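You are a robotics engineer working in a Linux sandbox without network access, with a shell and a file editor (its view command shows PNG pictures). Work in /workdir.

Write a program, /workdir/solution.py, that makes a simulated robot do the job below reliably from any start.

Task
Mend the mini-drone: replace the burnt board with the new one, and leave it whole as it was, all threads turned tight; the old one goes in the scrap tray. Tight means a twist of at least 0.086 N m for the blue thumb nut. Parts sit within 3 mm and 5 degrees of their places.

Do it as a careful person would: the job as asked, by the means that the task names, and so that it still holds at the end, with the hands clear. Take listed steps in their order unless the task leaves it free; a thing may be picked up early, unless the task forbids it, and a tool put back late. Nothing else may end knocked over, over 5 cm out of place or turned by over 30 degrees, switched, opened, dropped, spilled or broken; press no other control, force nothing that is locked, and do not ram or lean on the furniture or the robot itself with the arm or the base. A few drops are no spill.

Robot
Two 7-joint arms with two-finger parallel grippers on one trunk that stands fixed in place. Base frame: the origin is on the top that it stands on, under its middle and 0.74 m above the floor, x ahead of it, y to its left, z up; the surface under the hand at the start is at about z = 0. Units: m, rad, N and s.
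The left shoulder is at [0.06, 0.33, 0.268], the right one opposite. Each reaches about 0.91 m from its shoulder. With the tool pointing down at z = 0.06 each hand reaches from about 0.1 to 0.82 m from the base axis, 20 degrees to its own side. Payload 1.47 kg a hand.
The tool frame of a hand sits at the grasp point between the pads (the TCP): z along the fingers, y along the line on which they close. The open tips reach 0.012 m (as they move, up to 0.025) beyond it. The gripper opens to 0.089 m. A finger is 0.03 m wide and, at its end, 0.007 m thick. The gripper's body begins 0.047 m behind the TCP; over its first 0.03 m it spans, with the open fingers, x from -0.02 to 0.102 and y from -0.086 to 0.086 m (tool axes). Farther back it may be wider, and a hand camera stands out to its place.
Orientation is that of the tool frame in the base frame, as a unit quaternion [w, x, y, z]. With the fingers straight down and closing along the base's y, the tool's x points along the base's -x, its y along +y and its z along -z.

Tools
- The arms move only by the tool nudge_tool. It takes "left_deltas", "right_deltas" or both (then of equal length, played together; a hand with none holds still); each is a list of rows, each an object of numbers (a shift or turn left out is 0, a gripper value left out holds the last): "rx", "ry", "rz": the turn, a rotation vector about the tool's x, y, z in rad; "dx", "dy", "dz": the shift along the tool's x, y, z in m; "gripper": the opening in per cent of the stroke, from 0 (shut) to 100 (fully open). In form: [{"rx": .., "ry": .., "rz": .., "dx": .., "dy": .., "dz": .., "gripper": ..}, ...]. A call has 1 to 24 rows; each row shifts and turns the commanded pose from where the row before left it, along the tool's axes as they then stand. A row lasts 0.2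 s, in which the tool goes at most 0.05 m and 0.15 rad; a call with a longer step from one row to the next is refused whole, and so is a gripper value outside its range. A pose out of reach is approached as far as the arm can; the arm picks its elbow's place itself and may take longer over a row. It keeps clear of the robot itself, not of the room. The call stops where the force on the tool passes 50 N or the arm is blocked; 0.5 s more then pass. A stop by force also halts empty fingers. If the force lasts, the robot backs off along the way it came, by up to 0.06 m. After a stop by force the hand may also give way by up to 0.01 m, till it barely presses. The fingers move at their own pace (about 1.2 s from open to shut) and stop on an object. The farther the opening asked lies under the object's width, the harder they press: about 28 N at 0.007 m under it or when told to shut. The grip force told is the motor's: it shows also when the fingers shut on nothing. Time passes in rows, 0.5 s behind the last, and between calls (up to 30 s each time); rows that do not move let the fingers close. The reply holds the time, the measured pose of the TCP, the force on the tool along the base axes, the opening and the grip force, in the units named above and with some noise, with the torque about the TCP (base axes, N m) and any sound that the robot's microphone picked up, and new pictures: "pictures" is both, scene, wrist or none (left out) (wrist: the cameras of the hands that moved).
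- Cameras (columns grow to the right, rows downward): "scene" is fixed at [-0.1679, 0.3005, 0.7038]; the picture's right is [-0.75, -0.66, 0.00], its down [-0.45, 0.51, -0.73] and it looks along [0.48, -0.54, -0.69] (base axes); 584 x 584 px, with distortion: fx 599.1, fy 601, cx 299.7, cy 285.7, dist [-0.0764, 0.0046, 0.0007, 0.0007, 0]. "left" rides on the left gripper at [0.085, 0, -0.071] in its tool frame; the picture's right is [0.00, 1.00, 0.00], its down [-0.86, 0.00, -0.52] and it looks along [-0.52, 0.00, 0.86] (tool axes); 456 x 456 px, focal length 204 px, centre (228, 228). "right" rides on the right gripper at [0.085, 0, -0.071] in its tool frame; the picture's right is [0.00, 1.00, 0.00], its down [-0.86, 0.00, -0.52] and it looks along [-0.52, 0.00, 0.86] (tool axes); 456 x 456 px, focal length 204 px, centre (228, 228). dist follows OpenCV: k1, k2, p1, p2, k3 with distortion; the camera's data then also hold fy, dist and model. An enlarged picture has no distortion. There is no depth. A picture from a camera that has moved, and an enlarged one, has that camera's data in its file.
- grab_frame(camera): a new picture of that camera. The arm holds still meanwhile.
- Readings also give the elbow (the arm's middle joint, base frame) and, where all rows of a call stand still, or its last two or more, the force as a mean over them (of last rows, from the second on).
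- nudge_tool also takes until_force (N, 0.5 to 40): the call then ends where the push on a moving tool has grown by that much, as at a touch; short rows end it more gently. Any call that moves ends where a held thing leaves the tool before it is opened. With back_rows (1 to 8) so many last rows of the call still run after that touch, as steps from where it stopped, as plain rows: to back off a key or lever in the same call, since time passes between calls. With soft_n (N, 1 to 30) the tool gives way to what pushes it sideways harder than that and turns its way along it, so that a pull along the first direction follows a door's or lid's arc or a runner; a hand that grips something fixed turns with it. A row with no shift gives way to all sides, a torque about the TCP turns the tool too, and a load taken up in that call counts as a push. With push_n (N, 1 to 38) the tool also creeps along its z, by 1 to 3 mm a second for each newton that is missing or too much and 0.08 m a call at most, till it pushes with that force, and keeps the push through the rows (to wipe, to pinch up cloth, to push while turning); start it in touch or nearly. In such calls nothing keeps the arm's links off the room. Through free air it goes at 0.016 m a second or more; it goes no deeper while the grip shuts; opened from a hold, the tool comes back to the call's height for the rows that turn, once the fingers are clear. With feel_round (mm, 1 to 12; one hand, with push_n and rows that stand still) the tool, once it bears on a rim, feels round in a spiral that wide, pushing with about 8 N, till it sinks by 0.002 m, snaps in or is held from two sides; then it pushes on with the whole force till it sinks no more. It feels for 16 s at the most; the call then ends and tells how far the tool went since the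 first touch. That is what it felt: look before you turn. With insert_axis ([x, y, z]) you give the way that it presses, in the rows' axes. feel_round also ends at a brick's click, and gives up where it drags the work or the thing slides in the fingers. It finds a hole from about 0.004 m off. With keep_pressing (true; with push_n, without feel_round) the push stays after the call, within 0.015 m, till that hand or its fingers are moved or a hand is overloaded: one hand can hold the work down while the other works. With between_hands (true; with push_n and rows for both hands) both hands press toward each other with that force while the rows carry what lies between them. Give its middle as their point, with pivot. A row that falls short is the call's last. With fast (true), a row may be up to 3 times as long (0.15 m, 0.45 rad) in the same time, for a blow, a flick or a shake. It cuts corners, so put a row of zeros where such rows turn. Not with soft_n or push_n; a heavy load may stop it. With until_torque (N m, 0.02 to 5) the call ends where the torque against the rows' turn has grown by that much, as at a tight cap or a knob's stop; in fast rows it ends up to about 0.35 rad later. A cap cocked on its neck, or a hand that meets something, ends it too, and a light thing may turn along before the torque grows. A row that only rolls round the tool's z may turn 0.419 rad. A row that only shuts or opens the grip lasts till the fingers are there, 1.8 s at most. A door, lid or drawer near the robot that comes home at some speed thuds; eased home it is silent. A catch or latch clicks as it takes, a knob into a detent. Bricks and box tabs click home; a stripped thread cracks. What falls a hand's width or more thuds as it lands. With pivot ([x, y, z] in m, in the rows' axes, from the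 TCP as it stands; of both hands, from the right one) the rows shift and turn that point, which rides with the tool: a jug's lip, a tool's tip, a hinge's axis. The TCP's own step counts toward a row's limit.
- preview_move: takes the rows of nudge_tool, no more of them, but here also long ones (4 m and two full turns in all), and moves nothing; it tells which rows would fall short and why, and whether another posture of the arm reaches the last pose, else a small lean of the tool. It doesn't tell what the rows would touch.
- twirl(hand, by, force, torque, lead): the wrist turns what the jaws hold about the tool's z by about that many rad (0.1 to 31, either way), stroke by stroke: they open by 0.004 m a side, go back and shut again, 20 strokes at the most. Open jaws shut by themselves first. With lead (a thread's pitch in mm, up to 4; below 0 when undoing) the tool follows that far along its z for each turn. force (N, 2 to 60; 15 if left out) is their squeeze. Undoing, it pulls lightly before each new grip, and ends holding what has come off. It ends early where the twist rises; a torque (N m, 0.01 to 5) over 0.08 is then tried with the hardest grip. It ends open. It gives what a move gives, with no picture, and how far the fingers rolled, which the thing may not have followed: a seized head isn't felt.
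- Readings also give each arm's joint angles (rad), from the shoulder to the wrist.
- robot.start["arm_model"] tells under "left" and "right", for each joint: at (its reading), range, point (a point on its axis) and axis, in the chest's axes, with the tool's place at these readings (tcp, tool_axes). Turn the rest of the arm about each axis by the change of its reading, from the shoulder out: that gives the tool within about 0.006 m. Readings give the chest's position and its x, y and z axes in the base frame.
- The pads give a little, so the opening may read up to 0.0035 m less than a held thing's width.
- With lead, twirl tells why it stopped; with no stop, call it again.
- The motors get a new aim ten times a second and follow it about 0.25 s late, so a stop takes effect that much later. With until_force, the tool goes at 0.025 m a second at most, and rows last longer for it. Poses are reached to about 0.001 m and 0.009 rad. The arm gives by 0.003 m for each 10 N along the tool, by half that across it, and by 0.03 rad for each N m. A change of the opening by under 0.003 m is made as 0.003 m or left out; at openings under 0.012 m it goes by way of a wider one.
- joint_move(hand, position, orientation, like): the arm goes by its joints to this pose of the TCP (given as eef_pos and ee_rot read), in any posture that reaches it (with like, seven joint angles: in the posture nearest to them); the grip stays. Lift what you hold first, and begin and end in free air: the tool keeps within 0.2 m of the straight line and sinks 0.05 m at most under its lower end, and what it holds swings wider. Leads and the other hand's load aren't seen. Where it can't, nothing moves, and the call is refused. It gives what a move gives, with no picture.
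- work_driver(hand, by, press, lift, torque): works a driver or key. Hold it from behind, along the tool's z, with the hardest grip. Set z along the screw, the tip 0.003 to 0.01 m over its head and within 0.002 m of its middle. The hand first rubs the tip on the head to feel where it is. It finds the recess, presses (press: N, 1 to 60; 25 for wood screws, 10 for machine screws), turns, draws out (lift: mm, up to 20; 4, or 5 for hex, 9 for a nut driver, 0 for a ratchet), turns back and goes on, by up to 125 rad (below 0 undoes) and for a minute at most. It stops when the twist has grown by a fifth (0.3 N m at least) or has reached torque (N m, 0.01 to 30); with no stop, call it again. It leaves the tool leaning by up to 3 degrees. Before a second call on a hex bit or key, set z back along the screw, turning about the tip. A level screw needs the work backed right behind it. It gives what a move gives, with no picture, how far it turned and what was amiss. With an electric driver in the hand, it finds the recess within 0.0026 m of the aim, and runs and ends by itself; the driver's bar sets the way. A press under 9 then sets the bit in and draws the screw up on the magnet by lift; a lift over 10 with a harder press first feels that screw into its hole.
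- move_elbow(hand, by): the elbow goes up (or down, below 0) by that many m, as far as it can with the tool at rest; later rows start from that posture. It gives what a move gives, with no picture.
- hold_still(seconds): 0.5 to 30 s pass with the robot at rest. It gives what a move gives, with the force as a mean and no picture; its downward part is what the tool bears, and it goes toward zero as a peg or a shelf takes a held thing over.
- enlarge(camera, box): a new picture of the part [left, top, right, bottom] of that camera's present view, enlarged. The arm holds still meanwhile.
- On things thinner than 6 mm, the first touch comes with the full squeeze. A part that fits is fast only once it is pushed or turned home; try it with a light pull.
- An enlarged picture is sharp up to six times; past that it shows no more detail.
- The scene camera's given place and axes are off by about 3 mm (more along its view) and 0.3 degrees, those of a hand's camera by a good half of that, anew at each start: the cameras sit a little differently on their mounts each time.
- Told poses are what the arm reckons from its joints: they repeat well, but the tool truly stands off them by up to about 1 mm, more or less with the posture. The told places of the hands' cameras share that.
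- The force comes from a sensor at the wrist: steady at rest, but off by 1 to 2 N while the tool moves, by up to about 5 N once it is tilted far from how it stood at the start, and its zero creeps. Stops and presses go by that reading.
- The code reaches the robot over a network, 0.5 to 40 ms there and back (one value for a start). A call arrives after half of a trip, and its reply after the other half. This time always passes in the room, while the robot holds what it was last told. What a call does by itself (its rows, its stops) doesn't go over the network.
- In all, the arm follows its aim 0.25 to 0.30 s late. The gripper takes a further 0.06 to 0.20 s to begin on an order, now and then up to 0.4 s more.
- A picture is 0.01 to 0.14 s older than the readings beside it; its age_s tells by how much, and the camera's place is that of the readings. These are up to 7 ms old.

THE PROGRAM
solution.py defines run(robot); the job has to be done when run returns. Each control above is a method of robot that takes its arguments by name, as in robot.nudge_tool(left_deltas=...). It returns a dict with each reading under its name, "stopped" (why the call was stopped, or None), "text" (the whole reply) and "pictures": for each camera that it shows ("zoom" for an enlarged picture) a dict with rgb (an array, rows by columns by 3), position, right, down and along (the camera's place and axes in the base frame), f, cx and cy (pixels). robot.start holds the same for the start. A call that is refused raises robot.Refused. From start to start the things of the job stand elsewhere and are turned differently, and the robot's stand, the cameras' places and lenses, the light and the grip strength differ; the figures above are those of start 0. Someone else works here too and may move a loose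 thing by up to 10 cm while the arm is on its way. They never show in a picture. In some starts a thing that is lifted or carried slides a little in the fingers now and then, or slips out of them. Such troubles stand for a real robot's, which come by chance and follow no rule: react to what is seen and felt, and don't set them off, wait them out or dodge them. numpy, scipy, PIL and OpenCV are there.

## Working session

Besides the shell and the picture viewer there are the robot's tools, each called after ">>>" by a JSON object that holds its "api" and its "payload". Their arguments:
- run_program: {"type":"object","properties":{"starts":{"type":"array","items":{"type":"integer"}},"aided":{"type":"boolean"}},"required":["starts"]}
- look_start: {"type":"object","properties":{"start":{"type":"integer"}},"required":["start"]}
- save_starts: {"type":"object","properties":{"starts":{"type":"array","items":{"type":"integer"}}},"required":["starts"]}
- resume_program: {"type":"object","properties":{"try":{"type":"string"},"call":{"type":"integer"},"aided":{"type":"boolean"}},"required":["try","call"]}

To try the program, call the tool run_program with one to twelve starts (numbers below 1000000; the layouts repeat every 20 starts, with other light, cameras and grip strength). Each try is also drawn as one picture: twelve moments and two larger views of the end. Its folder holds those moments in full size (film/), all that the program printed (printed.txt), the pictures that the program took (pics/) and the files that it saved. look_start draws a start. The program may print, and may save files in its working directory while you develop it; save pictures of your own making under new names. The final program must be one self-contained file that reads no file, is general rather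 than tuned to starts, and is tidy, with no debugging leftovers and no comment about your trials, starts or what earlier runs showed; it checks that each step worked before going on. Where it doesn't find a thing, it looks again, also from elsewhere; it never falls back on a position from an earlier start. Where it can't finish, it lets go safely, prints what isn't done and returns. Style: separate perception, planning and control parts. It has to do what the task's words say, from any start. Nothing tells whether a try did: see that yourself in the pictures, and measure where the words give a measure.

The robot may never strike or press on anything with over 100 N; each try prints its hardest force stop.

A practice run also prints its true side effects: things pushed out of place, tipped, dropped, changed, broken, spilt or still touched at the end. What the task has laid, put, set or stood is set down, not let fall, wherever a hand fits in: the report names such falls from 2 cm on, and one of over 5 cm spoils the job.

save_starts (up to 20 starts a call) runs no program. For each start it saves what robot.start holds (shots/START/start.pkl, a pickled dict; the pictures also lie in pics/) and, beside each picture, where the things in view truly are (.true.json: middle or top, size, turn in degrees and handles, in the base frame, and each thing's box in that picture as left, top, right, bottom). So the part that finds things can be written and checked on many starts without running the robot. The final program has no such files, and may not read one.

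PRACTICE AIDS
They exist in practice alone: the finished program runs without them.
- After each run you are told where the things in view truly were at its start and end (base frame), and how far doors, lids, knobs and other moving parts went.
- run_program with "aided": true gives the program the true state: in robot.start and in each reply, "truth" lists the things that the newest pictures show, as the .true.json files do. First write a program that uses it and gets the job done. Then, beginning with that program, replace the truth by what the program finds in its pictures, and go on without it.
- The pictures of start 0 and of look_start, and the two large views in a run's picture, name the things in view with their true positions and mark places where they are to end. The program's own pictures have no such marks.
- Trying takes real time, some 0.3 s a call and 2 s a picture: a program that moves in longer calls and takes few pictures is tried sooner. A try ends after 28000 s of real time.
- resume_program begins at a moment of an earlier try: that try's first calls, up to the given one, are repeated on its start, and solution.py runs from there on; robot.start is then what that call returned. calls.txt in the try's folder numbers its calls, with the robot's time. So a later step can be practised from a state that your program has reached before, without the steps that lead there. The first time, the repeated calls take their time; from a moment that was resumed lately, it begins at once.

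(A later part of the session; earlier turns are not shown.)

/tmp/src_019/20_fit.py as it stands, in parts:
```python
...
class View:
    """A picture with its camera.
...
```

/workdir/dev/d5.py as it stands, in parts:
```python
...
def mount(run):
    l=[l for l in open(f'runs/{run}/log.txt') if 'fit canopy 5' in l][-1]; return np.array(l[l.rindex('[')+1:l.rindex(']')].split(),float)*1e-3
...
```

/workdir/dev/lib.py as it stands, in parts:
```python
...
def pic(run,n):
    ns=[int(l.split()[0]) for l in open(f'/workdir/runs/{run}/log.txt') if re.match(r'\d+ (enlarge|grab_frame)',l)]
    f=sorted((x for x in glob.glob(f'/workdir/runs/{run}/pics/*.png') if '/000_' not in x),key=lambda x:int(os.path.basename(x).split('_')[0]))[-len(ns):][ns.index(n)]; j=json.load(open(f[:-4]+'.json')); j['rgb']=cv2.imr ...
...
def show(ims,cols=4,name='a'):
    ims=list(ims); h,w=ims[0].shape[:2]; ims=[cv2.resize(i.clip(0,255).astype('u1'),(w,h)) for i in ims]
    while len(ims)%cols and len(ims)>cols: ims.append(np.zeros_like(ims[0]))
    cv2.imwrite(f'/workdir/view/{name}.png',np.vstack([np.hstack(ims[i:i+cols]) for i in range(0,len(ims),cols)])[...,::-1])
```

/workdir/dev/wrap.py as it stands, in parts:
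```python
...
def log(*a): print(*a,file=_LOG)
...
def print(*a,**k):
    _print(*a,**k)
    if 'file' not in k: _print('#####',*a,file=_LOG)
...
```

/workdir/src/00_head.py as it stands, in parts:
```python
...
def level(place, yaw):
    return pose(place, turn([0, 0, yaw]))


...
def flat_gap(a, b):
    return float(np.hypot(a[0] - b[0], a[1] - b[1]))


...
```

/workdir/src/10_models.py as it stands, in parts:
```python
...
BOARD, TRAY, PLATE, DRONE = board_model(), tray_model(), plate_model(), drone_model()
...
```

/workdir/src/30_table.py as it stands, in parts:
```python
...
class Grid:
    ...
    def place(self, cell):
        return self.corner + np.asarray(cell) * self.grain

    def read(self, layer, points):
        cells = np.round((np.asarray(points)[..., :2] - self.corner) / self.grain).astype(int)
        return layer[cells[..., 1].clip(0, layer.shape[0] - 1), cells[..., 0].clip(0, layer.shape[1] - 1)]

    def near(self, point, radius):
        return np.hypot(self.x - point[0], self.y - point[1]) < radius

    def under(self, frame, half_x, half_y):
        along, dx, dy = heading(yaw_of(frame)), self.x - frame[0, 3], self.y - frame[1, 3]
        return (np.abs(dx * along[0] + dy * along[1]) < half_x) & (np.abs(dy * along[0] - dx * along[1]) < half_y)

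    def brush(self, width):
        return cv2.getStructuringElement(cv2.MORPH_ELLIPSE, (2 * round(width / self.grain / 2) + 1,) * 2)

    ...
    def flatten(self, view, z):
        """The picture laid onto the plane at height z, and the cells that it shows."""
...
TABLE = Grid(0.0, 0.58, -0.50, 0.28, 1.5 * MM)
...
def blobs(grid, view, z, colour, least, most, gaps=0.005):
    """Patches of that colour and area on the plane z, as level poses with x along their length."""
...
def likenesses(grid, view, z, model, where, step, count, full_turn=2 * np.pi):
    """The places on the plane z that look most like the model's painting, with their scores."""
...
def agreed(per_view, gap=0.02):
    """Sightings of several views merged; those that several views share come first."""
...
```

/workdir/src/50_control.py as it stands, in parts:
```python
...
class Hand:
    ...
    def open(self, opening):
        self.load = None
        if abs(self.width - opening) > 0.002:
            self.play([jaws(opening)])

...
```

View /workdir/view/a.png

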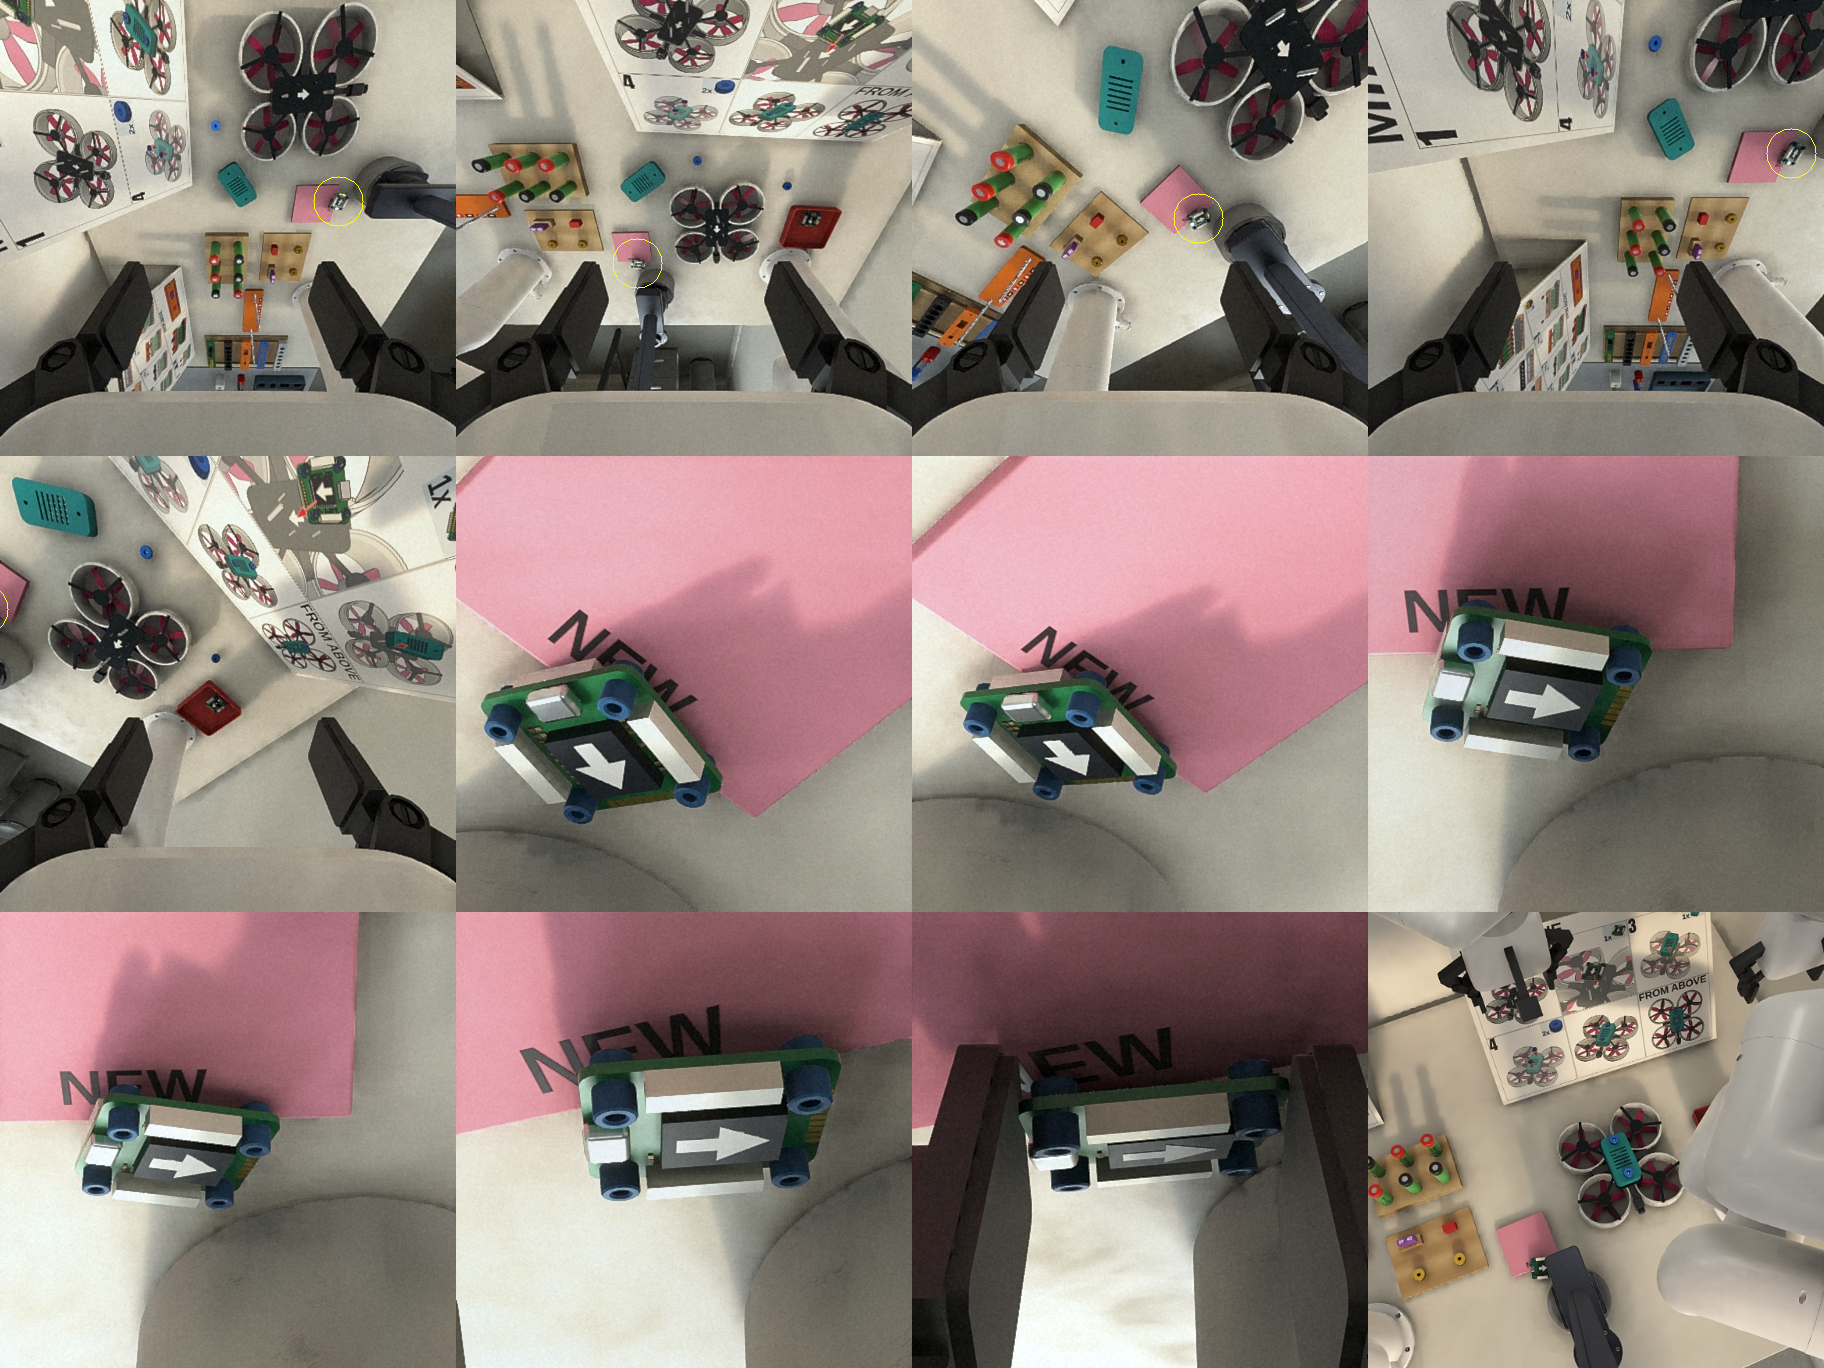

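```bash
cd /workdir; cat > dev/d12.py <<'EOF'
exec(open('dev/d5.py').read().split("if __name__")[0])
def cases():
    for f in sorted(glob.glob('runs/02[015]_start*/log.txt')):
        run=f.split('/')[1]; L=open(f).read().split('\n')
        try: a=[i for i,l in enumerate(L) if 'done: scrap' in l][0]
        except IndexError: continue
        b=[i for i,l in enumerate(L) if i>a and 'held_as' in l]
        if not b: continue
        seg=L[a:b[0]]; fits=[l for l in seg if 'fit board' in l and float(l.split()[-1])>0.55]
        if not fits: continue
        p=np.array(re.search(r' to \[(.*?)\]',fits[-1]).group(1).split(),float)*1e-3
        ns=[]
        for l in seg:
            if re.match(r'\d+ grab_frame',l): ns.append(int(l.split()[0]))
            if l.strip().startswith('survey'):
                m=re.search(r"\[(.*?)\] y(\S+)",l); D=level(np.array(m.group(1).split(),float)*1e-3,np.radians(float(m.group(2))))
                yield run,ns,p,D; ns=[]
if __name__=='__main__':
  out=[]
  for run,ns,p,D in cases():
    vs=[View(pic(run,n),mount(run)) for n in ns]; r=[]
    for v in vs:
        l=likenesses(TABLE,v,0.009,BOARD,TABLE.near(p,0.015),np.radians(15),1)[0][0]
        g=[s for s,F in blobs(TABLE,v,0.007,'green',0.00025,0.0025,gaps=0.015) if flat_gap(F[:2,3],p)<0.02]
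        r.append(f"{l:.2f}/{g[0] if g else 0:.2f}")
    print(run,ns,p*1e3,r); out.append((run,ns,p,D))
  pickle.dump(out,open('dev/cases.pkl','wb'))
EOF
python dev/d12.py | cut -c1-150
```

```text
020_start11 [198, 200] [140.6 111.    7.1] ['0.65/0.00', '0.54/0.00']
020_start12 [200, 202] [223.2  55.9   8. ] ['0.76/0.00', '0.79/0.00']
020_start13 [199, 201] [272.8 136.1   8. ] ['0.79/0.00', '0.76/0.00']
020_start14 [196, 198] [351.4  72.5  -0. ] ['0.73/0.00', '0.80/0.00']
020_start15 [197, 199] [ 397.8 -119.5    0. ] ['0.78/0.00', '0.77/0.00']
020_start19 [196, 198] [314.4  29.8   0. ] ['0.82/0.00', '0.84/0.00']
020_start5 [204, 206] [ 458.7 -168.1   -0. ] ['0.85/0.00', '0.85/0.00']
020_start6 [196, 198] [ 373.4 -104.4    0. ] ['0.82/0.00', '0.86/0.00']
020_start7 [198, 200] [399.1  63.6   0. ] ['0.78/0.00', '0.83/0.00']
020_start8 [217, 219] [148.6  19.9   8. ] ['0.83/0.00', '0.83/0.00']
020_start9 [200, 202] [249.9  -0.6   7.2] ['0.79/0.00', '0.52/0.00']
021_start0 [201, 203] [353.2 -87.    0. ] ['0.76/0.00', '0.82/0.00']
021_start1 [210, 212] [264.6  22.7   6.6] ['0.72/0.89', '0.65/0.00']
021_start10 [202, 204] [104.   59.7  -0. ] ['0.71/0.00', '0.62/0.00']
021_start12 [203, 205] [222.9  55.8   8. ] ['0.78/0.00', '0.77/0.00']
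021_start14 [201, 203] [351.3  72.6  -0. ] ['0.74/0.00', '0.82/0.00']
021_start16 [202, 204] [377.3 -39.5   0. ] ['0.77/0.00', '0.79/0.00']
021_start17 [201, 203] [160.5  77.2  -0. ] ['0.73/0.00', '0.66/0.00']
021_start18 [201, 203] [133.7  -1.6  -0. ] ['0.80/0.53', '0.68/0.00']
021_start2 [222, 224] [ 175.8 -166.3   -0. ] ['0.84/0.00', '0.77/0.00']
021_start3 [202, 204] [201.6 121.1   8. ] ['0.75/0.00', '0.73/0.00']
021_start4 [203, 205] [75.4 39.4  6.7] ['0.45/0.00', '0.36/0.00']
021_start4 [212, 214, 216] [75.4 39.4  6.7] ['0.43/0.00', '0.36/0.00', '-1.00/0.00']
021_start9 [201, 203] [250.3  -1.3   7.8] ['0.78/0.00', '0.55/0.00']
025_start20 [202, 204] [353.5 -87.4   0. ] ['0.78/0.00', '0.83/0.00']
025_start21 [207, 209] [266.1  24.1   4.5] ['0.69/0.00', '0.63/0.00']
025_start22 [202, 204] [ 176.2 -167.1   -0. ] ['0.86/0.00', '0.75/0.00']
025_start23 [202, 204] [201.5 120.4   8. ] ['0.67/0.00', '0.66/0.00']
025_start24 [203, 205] [78.4 38.6  9. ] ['0.38/0.00', '0.39/0.00']
025_start24 [217, 219, 221] [78.4 38.6  9. ] ['0.42/0.00', '0.36/0.00', '-1.00/0.00']
025_start24 [246, 248] [78.4 38.6  9. ] ['0.37/0.00', '0.39/0.00']
025_start24 [260, 262, 264] [78.4 38.6  9. ] ['0.42/0.00', '0.36/0.00', '-1.00/0.00']
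025_start24 [291, 293] [78.4 38.6  9. ] ['0.40/0.00', '0.36/0.00']
025_start24 [295, 297] [78.4 38.6  9. ] ['0.41/0.00', '0.37/0.00']
025_start25 [207, 209] [ 458.5 -169.3    0. ] ['0.89/0.00', '0.92/0.00']
025_start26 [202, 204] [ 373.3 -104.7   -0. ] ['0.81/0.00', '0.83/0.00']
025_start27 [203, 205] [398.9  62.3   0.5] ['0.75/0.00', '0.76/0.00']
025_start28 [204, 206] [148.4  19.5   8. ] ['0.74/0.00', '0.62/0.00']
025_start29 [204, 206] [250.1  -1.5   7.4] ['0.75/0.00', '0.48/0.00']
025_start30 [263, 265] [104.   60.6   0. ] ['0.67/0.00', '0.62/0.00']
025_start31 [203, 205] [140.2 111.    6.1] ['0.64/0.00', '0.54/0.00']
```

```bash
cd /workdir; cat > dev/d13.py <<'EOF'
exec(open('dev/d5.py').read().split("if __name__")[0])
def peaks(grid,score,count,apart):
    score=score.copy(); out=[]
    for _ in range(count):
        row,column=np.unravel_index(np.argmax(score),score.shape); place=grid.place((column,row)); out.append((score[row,column],place)); score[grid.near(place,apart)]=-1
    return out
def busy(grid,view,z,size):
    rgb,shown=grid.flatten(view,z)
    light=np.log(rgb.mean(-1)+15)
    detail=np.abs(light-cv2.medianBlur(light,5) ) if 0 else np.abs(cv2.GaussianBlur(light,(0,0),0.7)-cv2.GaussianBlur(light,(0,0),2.5))
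    inner,outer=(grid.brush(k*size).astype(np.float32) for k in (1.1,2.2))
    a,b=cv2.filter2D(detail,-1,inner),cv2.filter2D(detail,-1,outer)
    ring=(b-a)/(outer.sum()-inner.sum()); a/=inner.sum()
    return np.where(shown,(a-ring)/(a+ring+0.05),-1)
ims=[]
for run,ns,p,D in pickle.load(open('dev/cases.pkl','rb')):
    vs=[View(pic(run,n),mount(run)) for n in ns]
    where=~TABLE.under(D,0.1,0.1)
    S=[busy(TABLE,v,0.006,0.034)*where for v in vs]
    ag=agreed([[(s,level([*q,0],0)) for s,q in peaks(TABLE,s_,6,0.025) if s>0.2] for s_ in S])
    print(run,[f"{'*' if flat_gap(F[:2,3],p)<0.02 else ''}{s:.2f}({F[0,3]*1e3:.0f},{F[1,3]*1e3:.0f})" for s,F in ag[:6]])
    if run=='025_start24' and len(ims)<8:
        for v,s in zip(vs[:2],S): ims+=[TABLE.flatten(v,0.006)[0],np.dstack([s.clip(0,1)*400]*3)]
show(ims,4)
EOF
python dev/d13.py | cut -c1-170
```

```text
020_start11 ['*1.16(135,117)', '0.94(237,214)', '0.66(226,-305)', '0.53(0,-8)', '0.52(0,61)', '0.50(340,-269)']
020_start12 ['*1.08(220,61)', '0.64(230,-304)', '0.52(0,60)', '0.51(239,214)', '0.50(0,-7)', '0.48(314,246)']
020_start13 ['*0.99(274,133)', '0.93(242,219)', '0.68(228,-305)', '0.66(466,102)', '0.58(0,-8)', '0.58(411,82)']
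020_start14 ['*1.19(351,72)', '0.57(501,120)', '0.55(225,-306)', '0.52(0,58)', '0.47(543,142)', '0.45(520,-32)']
020_start15 ['*1.30(398,-120)', '0.89(183,4)', '0.87(290,163)', '0.56(372,187)', '0.53(278,-336)', '0.53(0,60)']
020_start19 ['*1.22(315,29)', '0.65(228,-305)', '0.56(0,-8)', '0.55(0,60)', '0.54(376,-279)', '0.50(237,214)']
020_start5 ['*1.29(458,-167)', '0.72(360,-240)', '0.68(288,164)', '0.53(369,192)', '0.50(370,252)', '0.50(0,61)']
020_start6 ['*1.31(374,-105)', '0.63(225,-306)', '0.61(525,164)', '0.53(0,61)', '0.48(237,213)', '0.48(327,-261)']
020_start7 ['*1.26(399,66)', '0.99(186,35)', '0.64(280,-300)', '0.58(579,97)', '0.56(372,249)', '0.53(0,60)']
020_start8 ['1.07(124,-152)', '*1.03(141,25)', '0.93(237,278)', '0.65(226,-302)', '0.51(342,-279)', '0.50(314,249)']
020_start9 ['*1.22(248,1)', '0.97(192,47)', '0.55(579,-74)', '0.55(372,188)', '0.52(278,-334)', '0.50(0,60)']
021_start0 ['*1.27(354,-87)', '0.54(228,-304)', '0.49(579,114)', '0.46(0,61)', '0.43(314,246)', '0.41(532,93)']
021_start1 ['*1.20(266,29)', '1.08(200,-14)', '0.67(579,87)', '0.63(230,-355)', '0.57(0,-8)', '0.55(314,190)']
021_start10 ['*1.16(105,61)', '0.65(226,-304)', '0.56(578,53)', '0.53(532,37)', '0.52(0,61)', '0.52(0,-10)']
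021_start12 ['*1.10(220,60)', '0.91(239,214)', '0.64(230,-305)', '0.53(0,60)', '0.52(0,-8)', '0.47(314,246)']
021_start14 ['*1.18(351,73)', '0.56(501,120)', '0.55(225,-305)', '0.50(0,58)', '0.47(544,142)', '0.45(520,-32)']
021_start16 ['*1.31(376,-39)', '0.61(226,-305)', '0.59(518,117)', '0.50(0,61)', '0.49(0,-7)', '0.49(519,-36)']
021_start17 ['*1.17(164,76)', '0.80(290,214)', '0.60(278,-304)', '0.53(372,247)', '0.49(0,58)', '0.47(0,-8)']
021_start18 ['*1.20(136,-1)', '0.68(228,-302)', '0.58(520,220)', '0.55(408,-312)', '0.54(339,-299)', '0.53(0,-8)']
021_start2 ['*1.21(176,-164)', '0.92(189,-99)', '0.66(228,-302)', '0.54(0,-8)', '0.51(0,61)', '0.49(237,216)']
021_start3 ['*1.05(194,129)', '0.67(482,-2)', '0.65(226,-304)', '0.61(434,-20)', '0.53(0,-7)', '0.52(0,61)']
021_start4 ['*1.22(68,43)', '0.99(186,161)', '0.65(488,31)', '0.58(436,14)', '0.56(294,-279)', '0.55(194,-358)']
021_start4 ['*1.21(69,40)', '1.08(226,3)', '0.99(189,163)', '0.93(306,-8)', '0.64(448,-2)', '0.58(284,184)']
021_start9 ['*1.18(249,1)', '0.80(292,161)', '0.54(372,187)', '0.51(579,-70)', '0.51(279,-335)', '0.50(0,60)']
025_start20 ['*1.32(352,-86)', '0.88(237,216)', '0.64(579,111)', '0.61(226,-304)', '0.52(0,-7)', '0.52(0,61)']
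025_start21 ['*1.12(262,26)', '0.80(0,-7)', '0.55(228,-358)', '0.51(579,-62)', '0.49(0,60)', '0.48(579,91)']
025_start22 ['*1.21(176,-164)', '0.99(200,-101)', '0.92(208,-41)', '0.65(230,-304)', '0.54(0,60)', '0.51(0,-10)']
025_start23 ['*1.07(200,126)', '0.60(228,-305)', '0.56(483,-4)', '0.52(0,60)', '0.49(435,-20)', '0.48(424,79)']
025_start24 ['*1.11(70,41)', '0.64(488,31)', '0.56(440,14)', '0.53(274,-284)', '0.53(0,60)', '0.53(195,-358)']
025_start24 ['*1.21(69,41)', '0.93(186,164)', '0.92(285,4)', '0.61(284,182)', '0.60(450,-5)', '0.56(276,-284)']
025_start24 ['*1.13(70,41)', '0.63(489,29)', '0.57(438,14)', '0.55(194,-358)', '0.54(0,60)', '0.53(276,-286)']
025_start24 ['*1.23(69,41)', '0.95(186,164)', '0.90(285,4)', '0.60(450,-4)', '0.59(284,182)', '0.55(276,-282)']
025_start24 ['*1.14(69,43)', '0.63(488,32)', '0.57(438,14)', '0.54(274,-284)', '0.54(195,-358)', '0.52(0,58)']
025_start24 ['*1.12(69,43)', '0.93(184,163)', '0.64(488,32)', '0.57(440,14)', '0.54(0,60)', '0.54(194,-358)']
025_start25 ['*1.26(458,-170)', '1.19(192,-4)', '0.60(372,187)', '0.57(282,-338)', '0.56(0,-7)', '0.54(0,60)']
025_start26 ['*1.29(374,-104)', '0.60(224,-304)', '0.50(0,61)', '0.48(579,31)', '0.47(534,163)', '0.47(0,-5)']
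025_start27 ['*1.22(398,64)', '0.76(287,216)', '0.60(278,-304)', '0.56(579,96)', '0.52(370,249)', '0.48(0,58)']
025_start28 ['*0.96(146,23)', '0.82(141,-132)', '0.55(230,-302)', '0.48(0,61)', '0.40(0,-8)', '0.39(312,246)']
025_start29 ['*1.21(249,1)', '0.89(186,-17)', '0.55(370,188)', '0.51(276,-338)', '0.51(579,-71)', '0.51(372,247)']
025_start30 ['*1.14(102,62)', '0.80(239,213)', '0.64(525,37)', '0.61(225,-304)', '0.52(0,62)', '0.45(0,-7)']
025_start31 ['*1.11(134,118)', '0.84(237,214)', '0.76(237,278)', '0.64(228,-304)', '0.54(0,61)', '0.48(0,-7)']
```

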